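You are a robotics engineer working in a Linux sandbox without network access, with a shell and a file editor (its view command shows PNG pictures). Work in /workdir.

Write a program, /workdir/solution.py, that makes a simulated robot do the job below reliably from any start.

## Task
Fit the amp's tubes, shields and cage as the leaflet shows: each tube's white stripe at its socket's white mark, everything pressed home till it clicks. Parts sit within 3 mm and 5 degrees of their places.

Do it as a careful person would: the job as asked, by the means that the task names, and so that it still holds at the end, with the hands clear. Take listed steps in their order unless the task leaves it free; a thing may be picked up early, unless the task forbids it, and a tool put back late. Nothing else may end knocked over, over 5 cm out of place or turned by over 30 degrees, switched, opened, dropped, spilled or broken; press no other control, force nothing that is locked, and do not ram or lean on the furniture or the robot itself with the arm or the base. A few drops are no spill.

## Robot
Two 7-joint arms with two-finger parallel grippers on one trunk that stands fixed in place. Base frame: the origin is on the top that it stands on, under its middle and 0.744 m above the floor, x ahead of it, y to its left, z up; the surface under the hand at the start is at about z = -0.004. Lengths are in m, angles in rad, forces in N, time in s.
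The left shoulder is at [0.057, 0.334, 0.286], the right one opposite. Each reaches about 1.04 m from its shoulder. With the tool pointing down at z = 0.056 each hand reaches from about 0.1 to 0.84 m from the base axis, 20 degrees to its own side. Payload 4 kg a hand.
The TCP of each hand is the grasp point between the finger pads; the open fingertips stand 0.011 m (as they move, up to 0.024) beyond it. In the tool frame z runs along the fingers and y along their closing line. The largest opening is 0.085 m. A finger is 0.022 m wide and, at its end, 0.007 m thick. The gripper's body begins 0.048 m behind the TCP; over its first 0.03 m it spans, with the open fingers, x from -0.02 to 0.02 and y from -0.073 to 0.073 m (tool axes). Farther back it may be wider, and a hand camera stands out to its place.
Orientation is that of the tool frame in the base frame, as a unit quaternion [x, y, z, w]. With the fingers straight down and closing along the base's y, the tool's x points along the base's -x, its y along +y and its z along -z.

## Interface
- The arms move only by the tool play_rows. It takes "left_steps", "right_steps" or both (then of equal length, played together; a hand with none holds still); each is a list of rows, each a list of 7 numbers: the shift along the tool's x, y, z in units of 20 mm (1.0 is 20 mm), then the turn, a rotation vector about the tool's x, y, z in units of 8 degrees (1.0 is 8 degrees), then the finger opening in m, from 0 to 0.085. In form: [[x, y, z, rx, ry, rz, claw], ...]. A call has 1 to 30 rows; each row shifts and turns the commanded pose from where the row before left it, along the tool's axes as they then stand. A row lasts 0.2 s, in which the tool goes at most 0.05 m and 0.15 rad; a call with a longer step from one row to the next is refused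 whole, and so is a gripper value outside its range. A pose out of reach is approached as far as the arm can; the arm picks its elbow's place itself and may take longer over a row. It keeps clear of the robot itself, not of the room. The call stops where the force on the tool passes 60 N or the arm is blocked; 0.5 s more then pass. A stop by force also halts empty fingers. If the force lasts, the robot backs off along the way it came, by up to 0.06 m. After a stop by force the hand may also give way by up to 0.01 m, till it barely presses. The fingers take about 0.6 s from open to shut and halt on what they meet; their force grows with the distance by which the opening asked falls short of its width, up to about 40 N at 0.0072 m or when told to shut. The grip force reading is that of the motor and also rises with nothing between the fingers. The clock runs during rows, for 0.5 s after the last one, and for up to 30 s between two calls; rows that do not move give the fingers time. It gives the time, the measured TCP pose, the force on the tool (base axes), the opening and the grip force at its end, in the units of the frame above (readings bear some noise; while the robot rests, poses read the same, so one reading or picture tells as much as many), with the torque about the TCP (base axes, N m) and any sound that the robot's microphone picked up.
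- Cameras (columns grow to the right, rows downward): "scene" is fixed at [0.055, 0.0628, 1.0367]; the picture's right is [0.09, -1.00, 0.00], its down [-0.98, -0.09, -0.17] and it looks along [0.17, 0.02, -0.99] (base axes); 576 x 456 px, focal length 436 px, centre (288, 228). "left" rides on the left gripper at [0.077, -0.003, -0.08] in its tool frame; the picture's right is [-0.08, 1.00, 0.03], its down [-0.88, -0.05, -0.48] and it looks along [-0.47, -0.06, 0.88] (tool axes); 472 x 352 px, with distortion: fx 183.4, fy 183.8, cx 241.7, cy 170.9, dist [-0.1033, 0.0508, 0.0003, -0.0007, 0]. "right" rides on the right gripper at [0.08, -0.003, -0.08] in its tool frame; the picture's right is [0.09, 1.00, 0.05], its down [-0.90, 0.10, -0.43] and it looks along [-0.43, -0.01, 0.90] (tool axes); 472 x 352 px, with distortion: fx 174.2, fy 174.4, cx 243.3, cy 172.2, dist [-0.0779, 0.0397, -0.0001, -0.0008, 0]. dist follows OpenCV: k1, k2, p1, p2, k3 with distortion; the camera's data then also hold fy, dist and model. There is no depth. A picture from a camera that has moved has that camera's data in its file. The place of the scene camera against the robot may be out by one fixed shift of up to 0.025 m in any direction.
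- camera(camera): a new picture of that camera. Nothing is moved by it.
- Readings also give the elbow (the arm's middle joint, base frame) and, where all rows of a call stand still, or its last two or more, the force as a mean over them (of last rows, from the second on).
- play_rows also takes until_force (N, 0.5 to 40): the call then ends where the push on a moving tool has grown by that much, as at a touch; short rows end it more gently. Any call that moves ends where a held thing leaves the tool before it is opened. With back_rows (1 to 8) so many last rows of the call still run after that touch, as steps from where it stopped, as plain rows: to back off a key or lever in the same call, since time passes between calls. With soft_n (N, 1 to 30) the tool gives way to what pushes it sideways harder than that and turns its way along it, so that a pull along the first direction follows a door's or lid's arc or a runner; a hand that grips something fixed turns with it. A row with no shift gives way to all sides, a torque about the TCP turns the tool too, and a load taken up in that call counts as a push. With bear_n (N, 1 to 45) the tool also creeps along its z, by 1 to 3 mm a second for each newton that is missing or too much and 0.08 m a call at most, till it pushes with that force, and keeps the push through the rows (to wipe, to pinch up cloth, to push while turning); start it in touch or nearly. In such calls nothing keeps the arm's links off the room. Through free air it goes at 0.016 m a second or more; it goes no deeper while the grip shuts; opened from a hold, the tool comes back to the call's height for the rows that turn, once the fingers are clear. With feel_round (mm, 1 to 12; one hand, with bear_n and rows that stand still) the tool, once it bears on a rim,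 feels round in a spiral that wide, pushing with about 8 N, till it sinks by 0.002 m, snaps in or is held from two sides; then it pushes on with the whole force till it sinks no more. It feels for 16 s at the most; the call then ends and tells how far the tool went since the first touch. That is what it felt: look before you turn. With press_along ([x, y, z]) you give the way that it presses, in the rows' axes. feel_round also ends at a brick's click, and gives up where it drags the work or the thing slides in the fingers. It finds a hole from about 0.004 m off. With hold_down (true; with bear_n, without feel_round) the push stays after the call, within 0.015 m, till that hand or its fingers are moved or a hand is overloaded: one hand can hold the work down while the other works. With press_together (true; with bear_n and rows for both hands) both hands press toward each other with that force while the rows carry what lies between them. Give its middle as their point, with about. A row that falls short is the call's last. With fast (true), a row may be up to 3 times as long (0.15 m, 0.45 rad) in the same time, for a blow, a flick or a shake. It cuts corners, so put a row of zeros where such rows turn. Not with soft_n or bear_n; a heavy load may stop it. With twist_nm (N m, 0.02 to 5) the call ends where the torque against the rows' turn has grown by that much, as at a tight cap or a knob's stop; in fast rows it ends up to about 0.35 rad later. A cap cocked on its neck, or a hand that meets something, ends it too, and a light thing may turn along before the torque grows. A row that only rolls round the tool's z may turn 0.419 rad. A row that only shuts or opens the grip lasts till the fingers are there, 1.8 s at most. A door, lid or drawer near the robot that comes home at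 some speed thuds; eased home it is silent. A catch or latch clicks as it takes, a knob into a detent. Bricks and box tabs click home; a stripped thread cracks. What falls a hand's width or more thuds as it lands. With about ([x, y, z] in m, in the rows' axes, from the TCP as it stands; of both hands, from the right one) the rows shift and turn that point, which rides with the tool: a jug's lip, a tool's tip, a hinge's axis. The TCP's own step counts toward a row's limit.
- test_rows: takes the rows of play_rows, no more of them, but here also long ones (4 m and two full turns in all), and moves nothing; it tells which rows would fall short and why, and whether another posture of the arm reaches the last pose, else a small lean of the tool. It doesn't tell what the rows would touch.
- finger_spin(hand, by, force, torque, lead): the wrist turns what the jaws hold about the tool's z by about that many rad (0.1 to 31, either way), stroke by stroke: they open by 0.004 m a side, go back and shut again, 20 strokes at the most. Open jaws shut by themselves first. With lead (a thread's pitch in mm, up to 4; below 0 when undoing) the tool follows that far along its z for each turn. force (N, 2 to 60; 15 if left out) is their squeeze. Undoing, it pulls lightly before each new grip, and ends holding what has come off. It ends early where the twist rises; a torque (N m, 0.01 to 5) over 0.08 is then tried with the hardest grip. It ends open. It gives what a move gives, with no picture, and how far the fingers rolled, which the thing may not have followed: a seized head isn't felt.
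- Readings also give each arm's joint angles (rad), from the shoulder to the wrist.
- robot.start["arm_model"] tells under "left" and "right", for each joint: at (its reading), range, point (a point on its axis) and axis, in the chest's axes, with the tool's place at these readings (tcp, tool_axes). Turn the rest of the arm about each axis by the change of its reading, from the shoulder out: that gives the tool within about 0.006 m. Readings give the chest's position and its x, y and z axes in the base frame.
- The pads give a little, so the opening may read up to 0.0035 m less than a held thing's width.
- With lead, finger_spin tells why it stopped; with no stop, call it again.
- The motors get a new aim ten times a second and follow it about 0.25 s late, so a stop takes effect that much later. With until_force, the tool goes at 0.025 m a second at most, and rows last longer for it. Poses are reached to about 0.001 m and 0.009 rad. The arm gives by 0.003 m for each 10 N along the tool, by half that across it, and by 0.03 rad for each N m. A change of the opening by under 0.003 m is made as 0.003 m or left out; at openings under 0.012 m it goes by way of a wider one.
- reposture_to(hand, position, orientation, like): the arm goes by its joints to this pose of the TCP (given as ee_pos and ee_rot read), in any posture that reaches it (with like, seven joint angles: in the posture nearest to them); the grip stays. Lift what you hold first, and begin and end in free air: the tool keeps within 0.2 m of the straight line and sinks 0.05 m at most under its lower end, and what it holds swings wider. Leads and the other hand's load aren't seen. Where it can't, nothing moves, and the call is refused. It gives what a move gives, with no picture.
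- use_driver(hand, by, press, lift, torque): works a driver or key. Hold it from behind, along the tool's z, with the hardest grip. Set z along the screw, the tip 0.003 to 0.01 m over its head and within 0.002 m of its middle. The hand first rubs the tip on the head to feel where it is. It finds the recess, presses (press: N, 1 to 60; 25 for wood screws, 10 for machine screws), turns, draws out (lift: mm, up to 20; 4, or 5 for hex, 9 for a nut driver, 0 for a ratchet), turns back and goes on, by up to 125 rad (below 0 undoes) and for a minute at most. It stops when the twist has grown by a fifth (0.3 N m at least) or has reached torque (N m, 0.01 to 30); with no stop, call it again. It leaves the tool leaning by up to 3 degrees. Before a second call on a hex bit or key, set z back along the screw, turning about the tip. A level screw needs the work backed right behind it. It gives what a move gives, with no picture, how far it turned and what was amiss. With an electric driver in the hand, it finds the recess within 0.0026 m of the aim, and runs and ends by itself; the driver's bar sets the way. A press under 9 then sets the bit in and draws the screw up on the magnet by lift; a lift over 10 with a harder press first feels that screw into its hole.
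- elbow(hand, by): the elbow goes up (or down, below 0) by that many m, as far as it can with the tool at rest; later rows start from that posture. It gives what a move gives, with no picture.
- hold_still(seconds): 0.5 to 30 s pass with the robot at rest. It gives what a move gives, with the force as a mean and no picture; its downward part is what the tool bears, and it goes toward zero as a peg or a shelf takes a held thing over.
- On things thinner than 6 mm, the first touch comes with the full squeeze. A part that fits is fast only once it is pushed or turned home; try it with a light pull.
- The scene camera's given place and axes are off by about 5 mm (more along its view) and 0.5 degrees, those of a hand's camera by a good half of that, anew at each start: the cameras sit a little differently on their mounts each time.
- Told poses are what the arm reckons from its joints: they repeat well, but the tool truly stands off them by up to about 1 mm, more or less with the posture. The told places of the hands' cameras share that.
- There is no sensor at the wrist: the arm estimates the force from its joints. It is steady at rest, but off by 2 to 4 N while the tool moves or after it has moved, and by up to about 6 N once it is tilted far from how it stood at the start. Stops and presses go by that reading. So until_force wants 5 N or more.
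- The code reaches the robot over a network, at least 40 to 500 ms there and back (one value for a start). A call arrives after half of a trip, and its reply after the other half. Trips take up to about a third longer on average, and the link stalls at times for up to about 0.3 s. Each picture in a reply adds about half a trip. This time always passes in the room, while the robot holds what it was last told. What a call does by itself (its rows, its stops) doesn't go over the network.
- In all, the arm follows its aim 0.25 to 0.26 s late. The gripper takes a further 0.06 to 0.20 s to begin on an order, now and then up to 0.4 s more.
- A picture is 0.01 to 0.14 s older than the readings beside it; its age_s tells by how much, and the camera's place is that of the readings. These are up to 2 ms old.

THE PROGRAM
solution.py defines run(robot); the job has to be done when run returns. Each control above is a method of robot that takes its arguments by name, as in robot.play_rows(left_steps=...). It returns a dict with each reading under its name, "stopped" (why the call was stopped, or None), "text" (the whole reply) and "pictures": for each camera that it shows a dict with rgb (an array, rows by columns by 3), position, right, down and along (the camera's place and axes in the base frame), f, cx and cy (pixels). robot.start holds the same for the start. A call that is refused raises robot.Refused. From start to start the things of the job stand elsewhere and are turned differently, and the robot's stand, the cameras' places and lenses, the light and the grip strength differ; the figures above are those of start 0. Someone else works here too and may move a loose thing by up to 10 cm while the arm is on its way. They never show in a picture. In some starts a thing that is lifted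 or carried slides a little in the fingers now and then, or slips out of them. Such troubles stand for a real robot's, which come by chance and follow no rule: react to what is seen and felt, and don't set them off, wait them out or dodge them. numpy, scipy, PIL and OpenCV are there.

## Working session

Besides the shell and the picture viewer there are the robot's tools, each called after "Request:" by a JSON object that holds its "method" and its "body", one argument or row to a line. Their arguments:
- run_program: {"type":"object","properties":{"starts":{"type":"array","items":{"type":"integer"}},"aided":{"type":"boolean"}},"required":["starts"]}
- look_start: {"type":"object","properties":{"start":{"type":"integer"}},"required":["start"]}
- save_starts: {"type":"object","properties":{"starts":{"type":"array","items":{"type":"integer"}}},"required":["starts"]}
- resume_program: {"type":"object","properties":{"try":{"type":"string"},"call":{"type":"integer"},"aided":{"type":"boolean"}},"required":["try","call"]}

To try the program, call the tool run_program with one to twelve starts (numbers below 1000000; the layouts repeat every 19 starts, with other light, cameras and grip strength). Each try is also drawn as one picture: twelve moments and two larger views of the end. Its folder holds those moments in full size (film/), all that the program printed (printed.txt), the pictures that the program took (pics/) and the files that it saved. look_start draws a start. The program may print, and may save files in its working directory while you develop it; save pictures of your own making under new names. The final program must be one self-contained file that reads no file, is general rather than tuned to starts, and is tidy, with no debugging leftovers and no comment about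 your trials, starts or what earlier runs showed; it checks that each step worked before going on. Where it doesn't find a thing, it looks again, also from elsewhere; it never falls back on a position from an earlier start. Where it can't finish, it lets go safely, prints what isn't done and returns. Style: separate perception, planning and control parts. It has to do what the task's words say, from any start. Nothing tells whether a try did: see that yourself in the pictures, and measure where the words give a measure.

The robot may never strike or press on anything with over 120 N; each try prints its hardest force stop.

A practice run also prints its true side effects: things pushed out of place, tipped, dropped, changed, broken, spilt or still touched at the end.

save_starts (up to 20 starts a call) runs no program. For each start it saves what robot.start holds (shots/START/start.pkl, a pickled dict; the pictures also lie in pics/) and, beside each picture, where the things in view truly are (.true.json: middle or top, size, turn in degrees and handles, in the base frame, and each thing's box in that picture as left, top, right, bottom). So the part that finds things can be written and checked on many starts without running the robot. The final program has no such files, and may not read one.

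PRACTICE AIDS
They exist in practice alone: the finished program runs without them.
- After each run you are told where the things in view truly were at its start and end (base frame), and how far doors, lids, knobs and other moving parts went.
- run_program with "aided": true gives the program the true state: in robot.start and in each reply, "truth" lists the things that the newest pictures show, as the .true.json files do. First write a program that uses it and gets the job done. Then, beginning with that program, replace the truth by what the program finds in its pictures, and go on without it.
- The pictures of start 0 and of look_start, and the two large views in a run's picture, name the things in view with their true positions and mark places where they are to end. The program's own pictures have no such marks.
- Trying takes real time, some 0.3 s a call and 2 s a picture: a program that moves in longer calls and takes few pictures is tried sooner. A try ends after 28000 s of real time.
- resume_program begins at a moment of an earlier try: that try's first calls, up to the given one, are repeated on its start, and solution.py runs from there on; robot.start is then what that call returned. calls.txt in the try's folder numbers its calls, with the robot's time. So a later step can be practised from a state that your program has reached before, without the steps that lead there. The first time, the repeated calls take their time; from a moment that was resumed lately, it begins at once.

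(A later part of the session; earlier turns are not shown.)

```bash
cd /workdir; cat src/g_held.py
```

```text
# ======================================================================================
# Perception: parts in a hand, and the tubes' stripes
# ======================================================================================

PADS = EZ * 0.014
SEEN_HELD = 0.26


def between_pads(way):
    """The freedoms of a thing that slides and swings between the pads."""
    return [slide(EX * way), slide(EZ * way), pivot(PADS, EY * 0.16)]


def fit_held(part, views):
    """A held part fitted to views, all in the tool frame."""
    freedoms = between_pads(0.008) + [slide(EY * 0.0015), pivot(PADS, EX * 0.04)]
    if part.kind is CAGE or abs(part.axis[2]) < 0.9:
        freedoms.append(pivot(PADS, EZ * 0.04))
    return fit_part(part, freedoms, views, (), (1.0, 0.4, 0.15))


def find_held(part, views):
    """The same for a part that may have swung round between the pads by any angle."""
    def fresh():
        return [copy(view) for view in views]

    near = fit_held(part, fresh())
    DEBUG["held"] = near.score, 0  # DEV
    if near.score < 0.42:
        guesses = [part.moved(pose(EZ * out) @ expm(pivot(PADS, EY * angle)))
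                   for angle in angles_to(360, 12) for out in (0, 0.008)]
        swung = sorted((fit_part(guess, between_pads(0.012), fresh(), (), (1.0, 0.5)) for guess in guesses),
                       key=lambda guess: -guess.score)
        far = max((fit_held(guess, fresh()) for guess in swung[:5]), key=lambda guess: guess.score)
        DEBUG["held"] = near.score, far.score  # DEV
        part = far if far.score > max(near.score, 0.31) + 0.12 else part
    return fit_held(part, views)


def slid_by(part, before, after):
    """How far a part held by its top has slid out between two views of that hand's own camera.

    The light on it changes as the hand turns, so only the directions of its edges are compared.
    """
    def edge_directions(view, reach):
        sheet = sheet_at(pose(carry(part.frame, EZ * (part.length - 0.022)), axes_from(EX, EZ)),
                         (reach, 0.8 * part.radius), step)
        along, across = np.gradient(np.log(blur(sample(view.tone, before.project(sheet)).mean(-1), 1.2) + 0.1))
        rise = along + 1j * across
        doubled = rise ** 2 / (np.abs(rise) ** 2 + 0.02 ** 2)
        return np.float32(np.dstack([doubled.real, doubled.imag]))

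    step, most = 0.0004, 0.012
    match = cv2.matchTemplate(edge_directions(after, 0.036 + most), edge_directions(before, 0.036), cv2.TM_CCORR_NORMED)
    DEBUG["slid"] = match.ravel()  # DEV
    return step * match.argmax() - most


def steadied(part, view):
    """A view of a held part, moved along with the part if that had slid elsewhere at the time."""
    view = copy(view)
    view.drift = 0.0
    stayed = fit_part(part, [slide(0.0005 * way) for way in (EX, EY)], [view])
    slid = fit_part(part, between_pads(0.006) + [slide(EY * 0.0005)], [view], (), (1.0, 0.4, 0.15))
    if slid.score > stayed.score + 0.1:
        view.told = part.frame @ inverse(slid.frame) @ view.told
    return view


def centred(tube, view):
    """The tube, shifted across a view so that it lies midway between the flanks of its base."""
    across = unit(np.cross(EZ, carry(inverse(tube.frame), view.eye)))
    shifts = np.arange(-30, 31) * 0.0001
    flanks = []
    for side in (-1, 1):
        places = grid(np.linspace(PINS + 0.0025, BASE_TOP - 0.0025, 9), side * (tube.kind.radius + 0.0003) + shifts)
        tone = sample(view.tone, view.project(tube.point(places @ [EZ, across]))).reshape(9, -1, 3)
        rise = np.median(np.linalg.norm(ndimage.gaussian_filter1d(tone, 3, axis=1, order=1), axis=-1), axis=0)
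        peak = np.argmax(rise * np.exp(-0.5 * (shifts / 0.0018) ** 2))
        mass = (np.maximum(rise - 0.4 * rise[peak], 0) + 1e-9) * (np.abs(shifts - shifts[peak]) < 0.0012)
        flanks.append(np.average(shifts, weights=mass))
    DEBUG["flanks"] = flanks  # DEV
    trust = 1 / (1 + ((flanks[1] - flanks[0]) / 0.0016) ** 4)
    return replace(tube, frame=tube.frame @ pose(tube.scale * trust * np.mean(flanks) * across))


def stripe_middle(white, near, radius):
    """The degree midway between the stripe's edges in a profile round a base, and how well their distance suits."""
    rise, edges = ndimage.gaussian_filter1d(white, 2, order=1, mode="wrap"), []
    for side in (-1, 1):
        degrees = near + 9 * side + np.arange(-8, 9)
        steepness = -side * rise[degrees % 360]
        peak = 1 + steepness[1:-1].argmax()
        edges.append(degrees[peak] + summit(*steepness[peak - 1:peak + 2]))
    return np.mean(edges), 1 / (1 + ((np.radians(edges[1] - edges[0]) * radius - STRIPE_WIDTH) / 0.0007) ** 4)


def stripe_angle(tube, views, solids=()):
    """The angle about the tube's axis from its -x to the white stripe; None if it isn't seen.

    A highlight on the base looks like the stripe but moves with the viewpoint, so each spot counts
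    with the lesser of what its two best views show.
    """
    angles, radius = angles_to(360, 1), tube.kind.radius + 0.001
    places = grid(angles, (0.0145, 0.016, 0.026, 0.0275, 0.029, 0.0305))
    local = (radius * heading(places[:, 0]) + places[:, 1:] * EZ).reshape(360, -1, 3)
    facing, whites = [], []
    for view in views:
        points = centred(tube, view).point(local)
        whites.append(np.median(sample(view.tone, view.project(points)).min(-1), axis=1))
        toward = unit(carry(inverse(tube.frame), view.eye) * [1, 1, 0])
        facing.append(np.where(view.sees(points, solids).all(1), heading(angles) @ toward, 0))
    level = np.log(ndimage.uniform_filter1d(whites, 7, mode="wrap") + 0.1)
    ridges = ndimage.uniform_filter1d(level, 9, mode="wrap") - np.maximum(np.roll(level, 17, 1), np.roll(level, -17, 1))
    order = np.argsort(facing, axis=0)[-2:]
    facing, ridges = (np.take_along_axis(np.array(values), order, 0) for values in (facing, ridges))
    evidence = np.where(facing.min(0) > 0.35, ridges.min(0), 0)
    peak = evidence.argmax()
    DEBUG["stripe"] = evidence[peak], np.roll(evidence, -peak)[20:-20].max()  # DEV
    if evidence[peak] < 0.15:
        return None
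    middles, trust = np.array([stripe_middle(whites[k], peak, radius) for k in order[:, peak]]).T
    DEBUG["stripes"] = middles - 180, facing[:, peak], trust, order[:, peak]  # DEV
    return np.radians(np.average(middles, weights=trust * facing[:, peak] ** 6) - 180)


def off_flats(tube):
    """The angle about a held tube's axis from the nearest flats of its glass to the pads.

    The glass is faceted, with an edge under the stripe. Gripped near edges, it may roll onto flats at any time.
    """
    return np.arctan2(tube.frame[1, 1], tube.frame[1, 0]) % FACET - FACET / 2
```

```bash
cd /workdir; cat src/t_hands.py
```

```text
# ======================================================================================
# Control: handling the parts
# ======================================================================================

EASY_GRASP, FIRM = 2.5, 22
SLIDE, SAFE_ROLL = 0.001, np.radians(4.5)
SPOTS = np.vstack([np.zeros(3), 0.0012 * heading(angles_to(360, 60)),
                   np.zeros(3), 0.0023 * heading(angles_to(360, 36))])


class Handler:
    """Picks, passes and seats one part at a time.

    `held` is given in the tool frame of `hand`, and `as_grasped` is how that hand meant to take it.
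    `sight` is that hand's view of it when it was last measured.
    `has_slid` tells if it slid since it was inspected. After `patience` more setbacks it is put down and taken anew.
    """

    def __init__(self, body, scout):
        self.body, self.scout = body, scout
        self.hand = self.held = self.as_grasped = self.sight = None
        self.has_slid, self.patience = False, 0
        self.holder_shift, self.tried = np.zeros(3), []

    def hold(self, hand, part):
        if hand != self.hand:
            self.as_grasped, self.sight, self.patience = part, None, 5 if hand and is_top_hold(part) else 3
        self.hand, self.held = hand, part
        self.body.loads = {name: part_balls(part) if name == hand else NO_BALLS for name in HANDS}

    def let_go(self, play):
        """Opens the holding hand a little and draws it back along its fingers."""
        body, hand = self.body, self.hand
        body.grip(hand, body.width(hand) + play)
        self.hold(None, None)
        body.back_off(hand)

    def reach_in(self, hand, grasp):
        """Moves the open jaws from the approach round a thing and shuts them; backs out if that fails."""
        body = self.body
        stopped = (body.glide(hand, grasp.approach)
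                   or body.glide(hand, grasp.tool @ pose(EZ * -0.05))
                   or body.glide(hand, grasp.tool, 0.004, until_force=9))
        short = -(inverse(grasp.tool) @ body.tool(hand))[2, 3]
        note("reach", hand=hand, stopped=stopped, short=short, force=body.force(hand))  # DEV
        if not stopped or short < 0.005:
            width = body.grip(hand, 0)
            note("shut", hand=hand, width=width, expected=grasp.width, force=body.force(hand))  # DEV
            if max(grasp.width - 0.0045, EMPTY) < width < grasp.width + 0.004:
                return
        body.grip(hand, grasp.opening)
        body.glide(hand, grasp.approach, 0.012)
        raise Setback(f"the {hand} hand did not get its grip")

    # ---- from the bench

    def grasp_for(self, part):
        return plan_grasp(shunning(grasps_of(part), self.tried), self.body.stances(hands_for(part.middle)),
                          self.scout.solids(part, 0))

    def go_to(self, grasp):
        self.scout.park(other(grasp.hand))
        self.body.grip(grasp.hand, grasp.opening)
        self.scout.travel(grasp.hand, grasp.approach, grasp.posture)

    def pick(self, kind):
        """Lifts the handiest loose part of a kind, after making room round it if need be."""
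        body, scout = self.body, self.scout
        choices = {part: self.grasp_for(part) for part in scout.bench.loose if part.kind is kind}
        if not choices:
            raise Setback(f"no {kind.name} is in sight")
        part = min(choices, key=lambda p: (choices[p].cost if choices[p] else 9) - 3 * p.score)
        for shoves in range(5):
            scout.examine(part)
            grasp = self.grasp_for(part)
            note("grasp", grasp=grasp, cost=grasp and grasp.cost, bench=scout.bench, part=part)  # DEV
            if grasp is not None and grasp.cost < EASY_GRASP + 0.4 * shoves:
                break
            shove = plan_shove(part, scout.bench, body.stances(hands_for(part.middle)), self.holder_shift)
            if shove is None:
                break
            self.shove(shove)
            grasp = None
        if grasp is None:
            raise Setback(f"there is no room to grasp the {kind.name}")
        self.tried.append(grasp)
        self.go_to(grasp)
        scout.confirm(part, grasp.hand)
        self.reach_in(grasp.hand, grasp)
        scout.bench.loose.remove(part)
        self.hold(grasp.hand, part.moved(inverse(body.aims[grasp.hand])))
        if stopped := body.glide(grasp.hand, pose(EZ * scout.bench.headroom(part)) @ grasp.tool, 0.012):
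            raise Setback(f"lifting the {kind.name} was stopped: {stopped}")

    def take_hold(self, shove):
        """Sets a hand to the thing that it is to slide."""
        body, grasp, hand = self.body, shove.grasp, shove.grasp.hand
        self.go_to(grasp)
        if shove.part is not None:
            self.scout.confirm(shove.part, hand)
        if shove.means == "grip":
            return self.reach_in(hand, grasp)
        if shove.means == "push":
            is_amiss = body.glide(hand, grasp.tool, 0.004, until_force=8)
        else:
            body.glide(hand, pose(EZ * 0.022) @ grasp.tool, 0.012)
            is_amiss = not body.glide(hand, pose(EZ * -0.012) @ grasp.tool, 0.002, until_force=6)
            body.shift(hand, EZ * -0.003)
        note("touch", amiss=is_amiss, height=body.tool(hand)[2, 3] - grasp.tool[2, 3], force=body.force(hand))  # DEV
        if is_amiss:
            body.back_off(hand)
            raise Setback(f"the fingertips missed their place at the {shove.part.kind.name}")

    def shove(self, shove):
        """Slides the holder or a part.

        Fingertips that press on the cage stir it, so that it follows their turn. They spread before they rise,
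        since a round part may have wedged between them.
        """
        body, bench, hand, part = self.body, self.scout.bench, shove.grasp.hand, shove.part
        self.take_hold(shove)
        start, aim = body.tool(hand), body.aims[hand]
        stations = [aim] + [motion @ aim for motion in shove.motions]
        path = [step for a, b in zip(stations, stations[1:]) for step in interpolate(a, b, 0.004, 0.025)]
        rise = 0.003 * (shove.means == "grip" and part is not None)
        stir = 0.005 * (shove.means == "press" and part.kind is CAGE)
        path = [pose(stir * heading(i) + rise * EZ) @ step for i, step in enumerate(path)] + path[-1:]
        stopped = (  # DEV
        body.play(hand, path, until_force=22)
        )  # DEV
        motion = on_level(body.tool(hand) @ inverse(start), start[:3, 3])
        note("shove", what=part and part.kind.name, means=shove.means, plan=(stations[-1] - aim)[:2, 3], turn=np.degrees(rotvec(shove.motions[-1][:3, :3])[2]), stopped=stopped, force=body.force(hand), went=body.tool(hand)[:3, 3] - start[:3, 3], views=[body.picture(hand)])  # DEV
        if shove.means == "grip":
            body.grip(hand, shove.grasp.opening)
        elif shove.means == "push":
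            body.shift(hand, 0.005 * unit(stations[-2][:3, 3] - stations[-1][:3, 3]))
        else:
            body.shift(hand, EZ * 0.007, 0.004)
            body.grip(hand, shove.grasp.opening + 0.008)
            body.shift(hand, EZ * 0.012, 0.004)
        body.back_off(hand)
        if part is None:
            self.holder_shift += carry(motion, bench.holder[:3, 3]) - bench.holder[:3, 3] + rotvec(motion[:3, :3])
            bench.move_holder(motion)
        else:
            part.frame = motion @ part.frame

    # ---- between the hands

    def hand_over(self):
        """Passes the held part to the other hand, which takes it by its free end.

        If there seems to be no way to do so, the hold may have been misjudged, and is measured again.
        """
        body, scout, giver, taker = self.body, self.scout, self.hand, other(self.hand)
        self.sight = None
        scout.park(taker)
        body.grip(taker, OPEN)
        offers = partial(plan_handovers, self.held, body.stance(giver), body.stance(taker), scout.bench)
        if (offer := body.choose(chain(offers((0.07, -0.07)), offers((0,))))) is None:
            _, views = self.show()
            self.hold(giver, self.as_grasped)
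            self.refit_held(views, FOUND)
            raise Setback("the hands find no place to meet")
        scout.travel(giver, *offer)
        part = self.held.moved(body.tool(giver))
        way_in = receiving_grasps(part, body.tool(giver))[0].tool[:3, 2]
        round_axis = axes_from(-way_in, body.tool(giver)[:3, 2]) * (0.24 if part.kind is CAGE else 0.17)
        views = []
        for sign in (1, -1):
            bearings = np.radians(grid((35, 50, 65), (60 * sign, 90 * sign, 30 * sign)))
            offsets = [round_axis @ bearing(around, up) for up, around in bearings]
            views += scout.look(taker, part.middle, in_plain_sight(part.middle, offsets, scout.solids()))
        self.refit_held(views + [body.picture(giver)])
        part = self.held.moved(body.tool(giver))
        grasp = plan_receipt(part, body.stance(giver), body.stance(taker), scout.solids())
        if grasp is None:
            raise Setback(f"the {taker} hand can't get at the {part.kind.name}")
        scout.travel(taker, grasp.approach, grasp.posture)
        self.refit_held(views + [body.picture(hand) for hand in HANDS])
        offered = self.held.moved(body.tool(giver))
        body.grip(taker, grasp.opening)
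        self.reach_in(taker, grasp.moved(offered.frame @ inverse(part.frame)))
        self.let_go(0.018)
        self.hold(taker, offered.moved(inverse(body.aims[taker])))
        scout.park(giver)

    def regrip(self):
        """Takes the held tube anew, by its flats, while the other hand holds it."""
        self.hand_over()
        self.hand_over()
        self.inspect()

    def refit_held(self, views, least=SEEN_HELD):
        """Measures anew how the part is held. Gives the views in the holding hand's frame."""
        raw = views  # DEV
        before, views = self.held, [view.seen_from(self.hand) for view in views]
        found = find_held(before, views)
        note("offer" if least == SEEN_HELD else "turned", hand=self.hand, part=self.held, found=found, views=raw, score=found.score, shift=found.middle - self.held.middle, both=DEBUG["held"])  # DEV
        if found.score < least:
            raise Setback(f"the {found.kind.name} is not seen in the hand")
        self.hold(self.hand, found)
        if found.axis @ before.axis < 0.9:
            raise Setback(f"the {found.kind.name} has swung round in the fingers")
        note("ends", value=top_evidence(found, views), both=DEBUG["ends"]) if found.kind is SHIELD else None  # DEV
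        if found.kind is SHIELD and top_evidence(found, views) < -0.15:
            self.patience = 0
            raise Setback("the shield is held by the wrong end")
        return views

    def show(self):
        """Turns the held part before the other hand's camera. Gives the holding hand's view, and the other's views."""
        body, scout, hand, watcher = self.body, self.scout, self.hand, other(self.hand)
        kind = self.held.kind
        scout.park(watcher)
        body.grip(watcher, OPEN)
        showing = body.choose(plan_showings(self.held, body.stance(hand), body.stance(watcher), scout.solids(),
                                            scout.bench.amp.bench))
        if showing is None:
            raise Setback(f"there is no room to look at the {kind.name}")
        (tool, posture), viewpoint = showing
        scout.travel(hand, tool, posture)
        scout.travel(watcher, *viewpoint)
        sight, views = body.picture(hand).seen_from(hand), []
        for angle in angles_to(360, 40 if kind.is_tube else 60):
            body.roll(hand, tool, posture, -np.copysign(angle, posture[6]))
            views.append(body.picture(watcher))
        return sight, views

    def inspect(self):
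        """Measures how the part is held. Tells if it can be trusted to keep its turn between the pads."""
        hand, kind = self.hand, self.held.kind
        sight, views = self.show()
        views = self.refit_held(views, FOUND)
        stripe = stripe_angle(self.held, [steadied(self.held, view) for view in views]) if kind.is_tube else 0.0
        note("inspect", hand=hand, part=self.held, foot=self.held.frame[:3, 3], axis=self.held.axis, stripe=stripe, ev=DEBUG.get("stripe"))  # DEV
        if stripe is None:
            raise Setback(f"the stripe of the {kind.name} is not seen")
        found = fit_part(self.held, [slide(EZ * 0.004)], views + [sight] * 2, (), (1.0, 0.5, 0.25)).spun(stripe)
        may_roll = off_flats(found) if kind.is_tube else 0.0
        note("flats", off=np.degrees(may_roll), stripes=DEBUG.get("stripes")) if kind.is_tube else None  # DEV
        self.hold(hand, found.spun(np.clip(may_roll, -SAFE_ROLL, SAFE_ROLL) / 2))
        self.sight, self.has_slid = sight, False
        self.scout.park(other(hand))
        return abs(may_roll) < SAFE_ROLL

    def slid(self, view):
        slid = slid_by(self.held, self.sight, view.seen_from(self.hand))  # DEV
        note("hold", part=self.held, hand=self.hand, views=[view], slid=slid, match=DEBUG["slid"].max())  # DEV
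        return slid_by(self.held, self.sight, view.seen_from(self.hand))

    def check_hold(self):
        """Makes sure that the part is still held as it was measured."""
        if abs(self.slid(self.body.picture(self.hand))) > SLIDE or self.body.width(self.hand) < self.held.radius:
            self.has_slid = True
            raise Setback(f"the {self.held.kind.name} has slid in the fingers")

    # ---- onto the amp

    def hover(self, seat):
        """Brings the held part over its seat. Gives the tool pose that seats it."""
        body, scout, hand, kind = self.body, self.scout, self.hand, seat.kind
        turns = angles_to(360, {SHIELD: 30, CAGE: 180}.get(kind, 360))
        rise = max(scout.bench.headroom(seat), 0.09)
        placing = plan_placing(self.held, [seat.frame @ spin(angle) for angle in turns], rise,
                               body.mover(hand, scout.solids()))
        if placing is None:
            raise Setback(f"the {hand} arm can't reach the seat of the {kind.name}")
        tool, posture = placing
        scout.travel(hand, pose(EZ * rise) @ tool, posture)
        return tool

    def line_up(self, tool):
        """Has the other hand's camera look once more at a part that hangs above a tool pose. Gives the pose put right.

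        The earlier measure is the finer one, and stands unless the part has slid since.
        """
        body, bench, hand, before = self.body, self.scout.bench, self.hand, self.held
        rise, goal = pose(EZ * (body.aims[hand][2, 3] - tool[2, 3])), tool @ before.frame
        views = self.scout.look_at_load(other(hand), before.moved(body.tool(hand)), body.stance(hand).sweep_to(tool))
        own = body.picture(hand)
        self.has_slid |= self.sight is None or abs(self.slid(own)) > SLIDE
        raw, was = views + [own], self.has_slid  # DEV
        self.sight = self.refit_held(views + [own], FOUND)[-1]
        self.has_slid |= len(views) > 0 and np.linalg.norm(self.held.frame[:2, 3] - before.frame[:2, 3]) > 0.003
        note("lineup", hand=hand, part=before, found=self.held, views=raw, count=len(views), slid=(was, self.has_slid), foot=self.held.frame[:3, 3] - before.frame[:3, 3], tilt=np.degrees(self.held.axis - before.axis)[:2], score=self.held.score, offset=socket_offset(own, bench.amp, len(bench.seated)), goal=Part(before.kind, 1, goal), bench=bench)  # DEV
        if not self.has_slid:
            self.hold(hand, before)
            goal = pose(socket_offset(own, bench.amp, len(bench.seated))) @ goal
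        tool = goal @ inverse(self.held.frame)
        body.glide(hand, rise @ tool)
        body.has_clicked = False
        return tool

    def insert(self, seat):
        """Lowers the held part onto its seat, presses it home and lets go."""
        body, scout, hand, kind = self.body, self.scout, self.hand, seat.kind
        tool = self.line_up(self.hover(seat))
        above, held = body.aims[hand], self.held
        try:
            body.glide(hand, pose(EZ * 0.018) @ tool, 0.005, until_force=7)
            self.check_hold()
            if (tool := self.lower(tool)) is None:
                self.check_hold()
                scout.is_amp_in_doubt = True
                raise Setback(f"the {kind.name} does not go onto its seat")
            force = self.press(hand, tool[2, 3] - 0.0025, 44)
            if not body.has_clicked:
                height = body.tool(hand)[2, 3] - tool[2, 3] - self.slid(body.picture(hand))
                if force < 10 or height > kind.lead_in + 0.002:
                    scout.is_amp_in_doubt = True
                    raise Setback(f"the {kind.name} has missed its seat")
        except Setback:
            if not body.has_clicked:
                body.glide(hand, above, 0.01)
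                raise
        regrasp = Grasp(body.aims[hand], body.width(hand) + 0.009, body.width(hand))
        self.let_go(0.009)
        if not body.has_clicked:
            self.press_top(hand, seat)
        if not body.has_clicked:
            body.grip(hand, regrasp.opening)
            self.reach_in(hand, regrasp)
            self.hold(hand, held)
            body.glide(hand, above, 0.01)
            raise Setback(f"the {kind.name} did not click home")
        scout.bench.seated.append(seat)
        scout.has_part_fallen = False

    def lower(self, tool):
        """Feels the way down to a tool pose, trying spots round it. Gives the pose where the part went in, or None.

        If no spot lies clearly deeper than the rest, the part may have slipped in from all of them.
        """
        def sink(spot):
            rise = body.aims[hand][2, 3] - tool[2, 3]
            body.glide(hand, pose(spot + EZ * rise) @ tool)
            body.glide(hand, pose(spot - EZ * 0.002) @ tool, 0.003, until_force=7)
            note("lower", spot=spot, height=body.tool(hand)[2, 3] - tool[2, 3], force=body.force(hand), click=body.has_clicked)  # DEV
            return body.tool(hand)[2, 3] - tool[2, 3]

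        body, hand, heights = self.body, self.hand, []
        limit, utmost = self.held.kind.lead_in + np.array([0, 0.0022])
        for spot in SPOTS:
            heights.append(sink(spot))
            if body.has_clicked or heights[-1] < limit:
                return pose(spot) @ tool
            if heights[-1] > 0.025:
                self.patience -= 2
                return None
            limit = np.clip(heights[-1] - 0.0025, limit, utmost)
            body.glide(hand, pose(spot + EZ * (heights[-1] + 0.004)) @ tool)
        spot = SPOTS[np.argmin(heights + 0.3 * np.linalg.norm(SPOTS, axis=1))]
        return pose(spot) @ tool if sink(spot) < utmost or body.has_clicked else None

    def press(self, hand, lowest, hardest):
        """Pushes down harder step by step, giving way sideways, until something has clicked and stands firm.

        Then eases off to a light push, and gives the hardest one.
        """
        body, pushes = self.body, []
        while len(pushes) < 16:
            force = body.force(hand)
            pushes.append(force[2])
            note("push", force=force, click=body.has_clicked, over=body.tool(hand)[2, 3] - lowest)  # DEV
            if force[2] > (FIRM if body.has_clicked else hardest) or body.tool(hand)[2, 3] < lowest:
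                break
            body.shift(hand, 0.00012 * force * [1, 1, 0] - 0.002 * EZ)
        note("pressed", pushes=np.round(pushes), click=body.has_clicked, force=force, over=body.tool(hand)[2, 3] - lowest)  # DEV
        body.shift(hand, EZ * max(body.tool(hand)[2, 3] - body.aims[hand][2, 3] - 0.002, 0))
        return max(pushes)

    def press_top(self, hand, seat):
        """Presses a part that stands loose on its seat with the fingertips, which can't slip on it."""
        body = self.body
        opening = 2 * seat.kind.top_radius * seat.scale - 0.021
        top = seat.point(EZ * seat.kind.length) + EZ * fingertip(opening)
        tool = pose(top, axes_from(-EZ, body.tool(hand)[:3, 0]))
        body.grip(hand, opening)
        body.glide(hand, pose(EZ * 0.02) @ tool)
        if body.glide(hand, pose(EZ * -0.008) @ tool, 0.003, until_force=7):
            self.press(hand, top[2] - 0.006, 48)
        body.back_off(hand)

    def put_down(self):
        """Sets the held part, if there is one, down where there is room."""
        body, scout, hand = self.body, self.scout, self.hand
        if hand is None:
            return
        scout.park(other(hand))
        place = body.choose(plan_put_downs(self.held, scout.bench, body.stance(hand), body.stance(other(hand))))
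        if place is None:
            raise Setback(f"there is no room to put the {self.held.kind.name} down")
        tool, posture = place
        note("putdown", hand=hand, at=self.held.moved(tool).middle)  # DEV
        scout.travel(hand, pose(EZ * 0.07) @ tool, posture)
        if not scout.bench.in_holder(self.held.moved(tool)):
            body.glide(hand, pose(EZ * -0.008) @ tool, 0.003, until_force=6)
        else:
            self.stand_in_holder(tool)
        scout.bench.loose.append(self.held.moved(tool))
        self.let_go(0.014)
        body.grip(hand, OPEN)

    def stand_in_holder(self, tool):
        """Lowers the held tube until its pins are in the hole; on the hole's rim it would topple."""
        body, hand = self.body, self.hand
        tool, above = self.line_up(tool), body.aims[hand]
        if self.lower(tool) is None:
            body.glide(hand, above, 0.01)
            raise Setback(f"the {self.held.kind.name} does not go into the holder")

    def recover(self):
        """After a setback: finds out if the part is still held, and opens the hands that are empty."""
        body = self.body
        self.patience -= 1
        if self.hand is not None and body.grip(self.hand, 0) < EMPTY:
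            print(f"The {self.held.kind.name} has slipped out of the {self.hand} hand.")
            self.hold(None, None)
            self.scout.has_part_fallen = True
        if self.hand is None:
            self.scout.is_surveyed = False
        for hand in HANDS:
            if hand != self.hand:
                with suppress(Setback):
                    self.scout.park(hand)
                    body.grip(hand, OPEN)
```

```bash
cd /workdir; cat src/p_grasp.py src/u_job.py
```

```text
# ======================================================================================
# Planning: grasps, handovers and seats
# ======================================================================================

OPEN, EMPTY = 0.085, 0.0008
TOP_GRIP = 0.028
CAGE_WALL = 0.003


@dataclass
class Grasp:
    """A tool pose with the jaws' opening before they shut and the width that they should then hold."""
    tool: np.ndarray
    opening: float
    width: float
    cost: float = 0.0
    hand: str = None
    posture: np.ndarray = None

    @property
    def approach(self):
        return self.tool @ pose(EZ * -0.07)

    @property
    def backhand(self):
        """From 0 to 1: how far the wrist has to go behind the robot's mast, where ways are narrow."""
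        return ramp(carry(self.tool, EZ * -0.38)[0], 0.03, -0.05)

    def moved(self, matrix):
        return replace(self, tool=matrix @ self.tool)


def is_top_hold(part):
    """Whether a part, given in the tool frame, is held by its top."""
    return part.axis[2] < -0.85 and part.middle[2] > PADS[2]


def jaws_at(tips, forward, closing, width):
    """Both tool poses that put the middle between the fingertips at a point."""
    tool = pose(tips - forward * fingertip(width), axes_from(forward, np.cross(closing, forward)))
    return tool, tool @ spin(np.pi)


def top_grasps(part, rolls):
    width = 2 * part.kind.top_radius * part.scale
    tips = carry(part.frame, EZ * (part.length - TOP_GRIP))
    for roll in [0.0] if part.kind is CAGE else rolls:
        for tool in jaws_at(tips, -part.axis, part.frame[:3, :3] @ heading(roll), width):
            for play, cost in ((0.022, 0), (0.01, 0.6)):
                yield Grasp(tool, width + play, width, cost)


def side_grasps(part):
    """Grasps across a round part that leave its top free for the other hand."""
    down = axes_from(part.axis, -EZ)[:, 0]
    highest = part.length - TOP_GRIP - 0.016
    rolls = (0, 12, -12, 24, -24, 36, -36) if part.is_lying else range(-180, 180, 20)
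    for height, roll, pitch, depth in grid((0.017, 0.0225, 0.029, 0.046), rolls,
                                           (-15, 0, 15, 30, 45, 60), (0.01, 0.007, 0.0045)):
        if height * part.scale > highest:
            continue
        width = 2 * part.scale * (part.kind.radius if height < 0.04 else part.kind.top_radius)
        across = turn(part.axis * np.radians(roll)) @ down
        forward = np.cos(np.radians(pitch)) * across + np.sin(np.radians(pitch)) * part.axis
        cost = part.is_lying * abs(roll) / 30 + abs(pitch - 5) / 40 + 20 * abs(height - 0.0225) + 250 * (0.01 - depth)
        for tool in jaws_at(part.point(EZ * height) + depth * forward, forward, np.cross(across, part.axis), width):
            camera_in_way = 0.7 * (tool[:3, 0] @ part.axis > 0)
            for play, tight in ((0.018, 0), (0.009, 0.4), (0.004, 1.2)):
                yield Grasp(tool, width + play, width, cost + camera_in_way + tight)


def wall_grasps(cage):
    """Pinches of a wall at the cage's open end, the inner finger passing under the next wall's edge."""
    half = cage.corners[1]
    for up, side in ((EX, EY), (-EX, EY), (EY, EX), (-EY, EX)):
        for sign, pitch in grid((-1, 1), np.radians((35, 45, 60, 90))):
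            forward, under = np.sin(pitch) * EZ - np.cos(pitch) * up, -np.cos(pitch) * EZ - np.sin(pitch) * up
            corner = up * (half - CAGE_WALL) + sign * side * (half - CAGE_WALL / 2)
            tips = corner + 0.0145 * under + 0.029 * cage.scale * forward
            for tool in jaws_at(tips, forward, side, CAGE_WALL):
                cost = abs(pitch - 0.8) + 0.3 * (tool[:3, 0] @ under < 0)
                yield Grasp(cage.frame @ tool, 0.022, CAGE_WALL, cost)


def grasps_of(part):
    """The grasps of a loose part that come from above."""
    if part.is_standing:
        grasps = top_grasps(part, FLATS[FLATS < np.pi])
    else:
        grasps = wall_grasps(part) if part.kind is CAGE else side_grasps(part)
    return [grasp for grasp in grasps if grasp.tool[2, 2] < -0.45]


def shunning(grasps, tried):
    """The grasps, with a surcharge on those that are much like one already tried."""
    return [replace(grasp, cost=grasp.cost + sum(np.linalg.norm((grasp.tool - old.tool) * [1, 1, 1, 15]) < 0.4
                                                 for old in tried)) for grasp in grasps]


def clear_grasps(grasps, solids, camera, motions=(), least=0.0008):
    """The grasps for which the hand has room, also through the motions; the best first."""
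    groups, clear = {}, []
    for grasp in grasps:
        groups.setdefault(grasp.opening, []).append(grasp)
    for opening, group in groups.items():
        tools, balls = np.array([grasp.tool for grasp in group]), hand_balls(opening, camera[:3, 3])
        stages = [tools @ pose(EZ * -back) for back in (-0.001, 0.015, 0.04, 0.07)] + [m @ tools for m in motions]
        gaps = np.full(len(tools), 0.01)
        for stage in stages:
            if (left := gaps > least).any():
                gaps[left] = np.minimum(gaps[left], gap_to_solids(place_balls(stage[left], balls), solids, 0.01))
        clear += [replace(grasp, cost=grasp.cost + 500 * max(0.0035 - gap, 0) + 3 * grasp.backhand)
                  for grasp, gap in zip(group, gaps) if gap > least]
    return sorted(clear, key=lambda grasp: grasp.cost)


def reachable(mover, tools, tries=3):
    """The best posture for the first tool pose from which the arm can follow the others, and its effort."""
    postures, efforts = mover.options(tools[0])
    for posture, effort in list(zip(postures, efforts))[:tries]:
        if len(tools) == 1 or mover.follow(posture, tools[1:]) is not None:
            return posture, effort
    return None, np.inf


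def plan_grasp(grasps, stances, solids, motions=(), least=0.0008):
    """The best of the grasps that an arm can reach, lead through the motions and lift; or None.

    Earlier stances are preferred. The other arm is taken to be out of the way.
    """
    best, tried, columns = None, set(), [stance.column(0.008) for stance in stances.values()]
    for rank, (hand, stance) in enumerate(stances.items()):
        clear = clear_grasps(grasps, solids + columns, stance.camera, motions, least)
        if not clear:
            break
        for grasp in clear:
            if best is not None and grasp.cost + 0.7 * rank > best.cost - 0.3:
                break
            key = (hand, *np.round(grasp.tool[:3, :3], 2).ravel(), *np.round(grasp.tool[:3, 3] / 0.04))
            if key not in tried:
                tried.add(key)
                mover = Mover(replace(stance, width=grasp.opening), stances[other(hand)], solids, NO_BALLS)
                path = [grasp.approach, grasp.tool] + [motion @ grasp.tool for motion in motions]
                posture, effort = reachable(mover, path + [pose(EZ * 0.07) @ path[-1]])
                cost = grasp.cost + 0.7 * rank + 0.1 * effort
                if posture is not None and (best is None or cost < best.cost):
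                    best = replace(grasp, cost=cost, hand=hand, posture=posture)
    return best


def part_balls(part):
    """Balls that cover a part."""
    if part.kind is CAGE:
        centres, radius = part.point(grid([0], np.linspace(-0.042, 0.042, 4), np.linspace(0.016, 0.09, 4))), 0.033
    else:
        centres, radius = part.point(grid([0], [0], np.linspace(0.01, part.kind.length - 0.01, 5))), part.radius + 0.002
    return np.column_stack([centres, np.full(len(centres), radius)])


def base_grasps(tube):
    """Grasps from above across a tube's base, with the pads on flats."""
    width, ways = 2 * tube.radius, heading(FLATS) @ tube.frame[:3, :3].T
    for across in sorted(ways, key=lambda way: way[2])[:5:2]:
        tips = tube.point(EZ * tube.kind.anchor) + 0.01 * across
        for tool in jaws_at(tips, across, np.cross(across, tube.axis), width):
            yield Grasp(tool, width + 0.018, width, float(tool[:3, 0] @ tube.axis > 0))


def receiving_grasps(part, giver_tool):
    """Grasps of a held part's top, or of its base if the top is taken.

    Jaws that cross the giver's straighten the part and come first.
    """
    if is_top_hold(part.moved(inverse(giver_tool))):
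        return list(base_grasps(part))
    closing = part.frame[:3, :3].T @ giver_tool[:3, 1]
    grasps = top_grasps(part, np.arctan2(closing[1], closing[0]) + np.array([np.pi / 2, 0]))
    return [replace(grasp, cost=abs(grasp.tool[:3, 1] @ giver_tool[:3, 1])) for grasp in grasps if not grasp.cost]


def plan_receipt(part, giver, taker, solids):
    """How the taker gets at the part that the giver holds as it stands, or None."""
    giver_tool = giver.arm.forward(giver.posture)[2][0]
    mover = Mover(replace(taker, width=2 * part.radius + 0.022), replace(giver, load=NO_BALLS), solids)
    found = []
    for grasp in receiving_grasps(part, giver_tool):
        if mover.hand_gaps(np.array([grasp.tool, grasp.approach])).min() > 0.002:
            posture, effort = reachable(mover, [grasp.approach, grasp.tool], 2)
            if posture is not None:
                found.append(replace(grasp, cost=grasp.cost + 0.3 * effort, posture=posture))
    return min(found, key=lambda grasp: grasp.cost, default=None)


def plan_handovers(held, giver, taker, bench, swings):
    """Tool poses and postures in which the giver can offer its part: low, over free bench in front of the amp.

    The taker gets at the part also if that swings between the pads by any of the given angles.
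    """
    top_hand, downward = (giver, EX) if is_top_hold(held) else (taker, EZ)
    solids = room(bench, 0.04) + bench.solids()
    side, mover, offers = np.sign(top_hand.arm.shoulder[1]), Mover(giver, taker, solids), []
    for spot in grid((0.21, 0.27, 0.33), side * np.array([-0.16, -0.08, 0]), [bench.amp.bench]):
        crowding = ramp(min(solid.distance(spot + 0.01 * EZ) for solid in bench.solids()), 0.09, 0)
        for z, azimuth, elevation, roll in grid((0.15, 0.21, 0.28), (90, 65), (10, 40, 70), (0, 40, -40, 90, -90)):
            axis = bearing(side * np.radians(azimuth), np.radians(elevation))
            axes = axes_from(axis, -EZ) @ turn(EZ * np.radians(roll)) @ axes_from(held.axis, downward).T
            tool = pose(spot + EZ * z - axes @ held.middle, axes)
            offers.append((8 * spot[0] + 10 * z + 0.7 * crowding + abs(roll) / 60 + abs(elevation - 25) / 60, tool))
    gaps = mover.hand_gaps(np.array([tool for _, tool in offers]))
    for _, tool in sorted((offer for offer, gap in zip(offers, gaps) if gap > 0.03), key=lambda offer: offer[0]):
        reach = receiving_grasps(held.moved(tool), tool)[0]
        if not (giver.arm.has_room_for(tool @ pose(EZ * -0.06)) and taker.arm.has_room_for(reach.approach)):
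            continue
        body = np.array([(0, 0, -back, 0.075) for back in (0.08, 0.16, 0.24)])
        if gap_to_solids(place_balls(reach.tool, body), solids)[0] < 0.01:
            continue
        posture, _ = reachable(mover, [tool, tool @ pose(EZ * -0.06)], 2)
        swung = (held.moved(tool @ expm(pivot(PADS, EY * angle))) for angle in swings)
        if (posture is not None and all(plan_receipt(p, replace(giver, posture=posture), taker, solids) for p in swung)
                and mover.route(posture)):
            yield tool, posture


def plan_showings(held, holder, watcher, solids, bench_height):
    """Poses in which the holder can turn its part a full turn before the watcher's camera.

    Yields a tool pose with its posture for each of the two; the holder's last joint is wound back.
    """
    side, mover = np.sign(watcher.arm.shoulder[1]), Mover(holder, watcher, solids)
    distance = {CAGE: 0.21, SHIELD: 0.15}.get(held.kind, 0.125)
    for z, y, x, elevation, azimuth in grid((0.09, 0.14, 0.2), (0.04, -0.03, -0.1), (0.21, 0.27),
                                            (45, 65), (70, 110, 40)):
        foot = np.array([x, side * y, bench_height + z])
        axes = axes_from(bearing(side * np.radians(azimuth), -np.radians(elevation)), EZ)
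        tool = pose(foot, axes) @ pose(EZ * -max(held.frame[2, 3], 0.06))
        turning = np.array([tool @ spin(angle) for angle in angles_to(360, 30)])
        postures = [posture for posture in mover.options(tool, 0.03)[0] if posture[5] > 0.6]
        if not postures or mover.hand_gaps(turning).min() < 0.025:
            continue
        posture = np.append(postures[0][:6], np.copysign(2.79, holder.posture[6]))
        tool = tool @ spin(holder.arm.signs[6] * (posture[6] - postures[0][6]))
        wide = mover.hand[mover.hand[:, 3] > 0.0095]
        sweep = np.vstack([replace(holder, posture=posture).balls(), place_balls(turning, wide).reshape(-1, 4)])
        target = foot - 0.025 * axes[:, 2]
        offsets = in_plain_sight(target, [(distance + more) * axes @ bearing(np.radians(around), np.radians(ahead))
                                          for more, ahead, around in grid((0, 0.025), (0, 15), (0, 35, -35))], solids)
        for view in Mover(watcher, holder, solids, sweep).viewpoints(target, offsets, range(0, 360, 30))[:1]:
            if mover.route(posture) and Mover(watcher, replace(holder, posture=posture), solids).route(view[1]):
                yield (tool, posture), view


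def plan_placing(held, frames, rise, mover):
    """The tool pose that puts a held part at one of the frames, and the posture for a rise above it."""
    found = []
    for frame in frames:
        tool = frame @ inverse(held.frame)
        above = pose(EZ * rise) @ tool
        if mover.hand_gaps(above[None])[0] > 0.003:
            posture, effort = reachable(mover, [above, pose(EZ * -0.012) @ tool])
            if posture is not None:
                found.append((effort, tool, posture))
    return min(found, key=lambda option: option[0])[1:] if found else None


def plan_put_downs(held, bench, stance, partner):
    """Tool poses that rest a held part on a free spot, and the postures above them.

    A part held by its top is stood up, a tube in the holder; any other is laid down.
    If the hand is in the way of that, it leans more steeply and the part comes down on one end.
    """
    amp, level, home = bench.amp, axes_from(held.axis, -EZ), stance.arm.shoulder * [0, 0.7, 0] + 0.3 * EX
    for upright, lean in ((is_top_hold(held), 0), (False, 0.5), (False, 1)):
        in_holder = upright and held.kind.is_tube and bench.holder is not None
        spots = grid(np.arange(0.2, 0.5, 0.03), np.arange(-0.39, 0.4, 0.03), [amp.bench])
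        spots = carry(bench.holder, amp.scale * HOLDER_HOLES) if in_holder else spots
        solids = replace(bench, holder=None if in_holder else bench.holder).solids()
        mover = Mover(stance, partner, solids + room(bench, -0.04))
        for spot, angle in product(sorted(spots, key=lambda spot: np.linalg.norm(spot - home)), angles_to(360, 45)):
            axes = (turn(EZ * angle) if upright else axes_from(heading(angle), EZ)) @ level.T
            axes = turn(lean * np.cross(EZ, axes[:, 2])) @ axes
            tool = pose(spot + EZ * held.moved(pose(axes=axes)).half_height - axes @ held.middle, axes)
            if mover.hand_gaps(tool[None])[0] > 0.008:
                posture, _ = reachable(mover, [pose(EZ * 0.07) @ tool, tool])
                if posture is not None:
                    yield tool, posture
# ======================================================================================
# The job
# ======================================================================================

class Job:
    """Takes the leaflet's steps in order, and repeats what does not work."""

    def __init__(self, robot):
        self.body = Body(robot)
        self.scout = Scout(self.body)
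        self.handler = Handler(self.body, self.scout)
        self.steps = list(STEPS)

    def persist(self, action, tries):
        """Repeats an action until it goes through. Tells if it did. A fit that breaks down is a setback too."""
        for attempt in range(tries):
            self.body.attempt = attempt
            checkpoint(self)  # DEV
            try:
                action()
                return True
            except (Setback, ValueError, cv2.error) as setback:
                print(f"Setback: {setback}.")
                note("setback", text=str(setback))  # DEV
                self.handler.recover()
        return False

    def fit_next(self):
        """Carries the next step on from wherever it stands."""
        scout, handler, bench = self.scout, self.handler, self.scout.bench
        if handler.held is not None and handler.patience <= 0:
            handler.patience = 3
            handler.put_down()
        if handler.held is None:
            if not scout.is_surveyed:
                scout.survey()
            handler.pick(bench.next_seat().kind)
        if not is_top_hold(handler.held):
            handler.hand_over()
        if scout.is_amp_in_doubt:
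            scout.park(handler.hand)
            scout.look_at_seat(other(handler.hand), bench.next_seat())
            handler.sight = None
        if handler.sight is None and not handler.inspect() and self.body.attempt < 6:
            handler.regrip()
        handler.insert(bench.next_seat())

    def verify(self):
        """Looks whether the part that clicked last sits as it should."""
        scout, bench = self.scout, self.scout.bench
        seat = bench.seated[-1]
        self.clear_hands()
        views = scout.look_at_seat(hands_for(seat.middle)[self.body.attempt % 2], seat)
        found = fit_part(seat, [slide(0.003 * way) for way in (EX, EY)], views, bench.screens(seat))
        stripe = stripe_angle(found, views[:2], bench.screens(seat)) if seat.kind.is_tube else 0.0
        note("verify", part=seat, found=found, views=views, bench=bench, score=found.score, shift=found.middle - seat.middle, stripe=stripe and np.degrees(stripe), followed=DEBUG["amp"])  # DEV
        if found.score < FOUND / 2 or np.linalg.norm(found.middle - seat.middle) > 0.003:
            raise Setback(f"the {seat.kind.name} is not seen on its seat")
        if stripe is None or abs(stripe) > np.radians(5):
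            raise Setback(f"the stripe of the {seat.kind.name} is not seen at its mark")

    def clear_hands(self):
        for hand in HANDS:
            self.scout.park(hand)
            if hand != self.handler.hand:
                self.body.grip(hand, OPEN)

    def work(self):
        is_ready, doubtful = self.persist(self.scout.find_amp, 4), []
        while is_ready and self.steps and self.persist(self.fit_next, 24):
            kind, _ = self.steps.pop(0)
            if not self.persist(self.verify, 3):
                doubtful.append(kind.name)
        self.persist(self.handler.put_down, 4)
        self.persist(self.clear_hands, 3)
        if doubtful:
            print("Clicked, but not seen to sit right:", ", ".join(doubtful))
        if self.steps:
            print("Not fitted:", ", ".join(kind.name for kind, _ in self.steps))
        else:
            print("All parts have clicked home.")


def run(robot):
    Job(robot).work()
```

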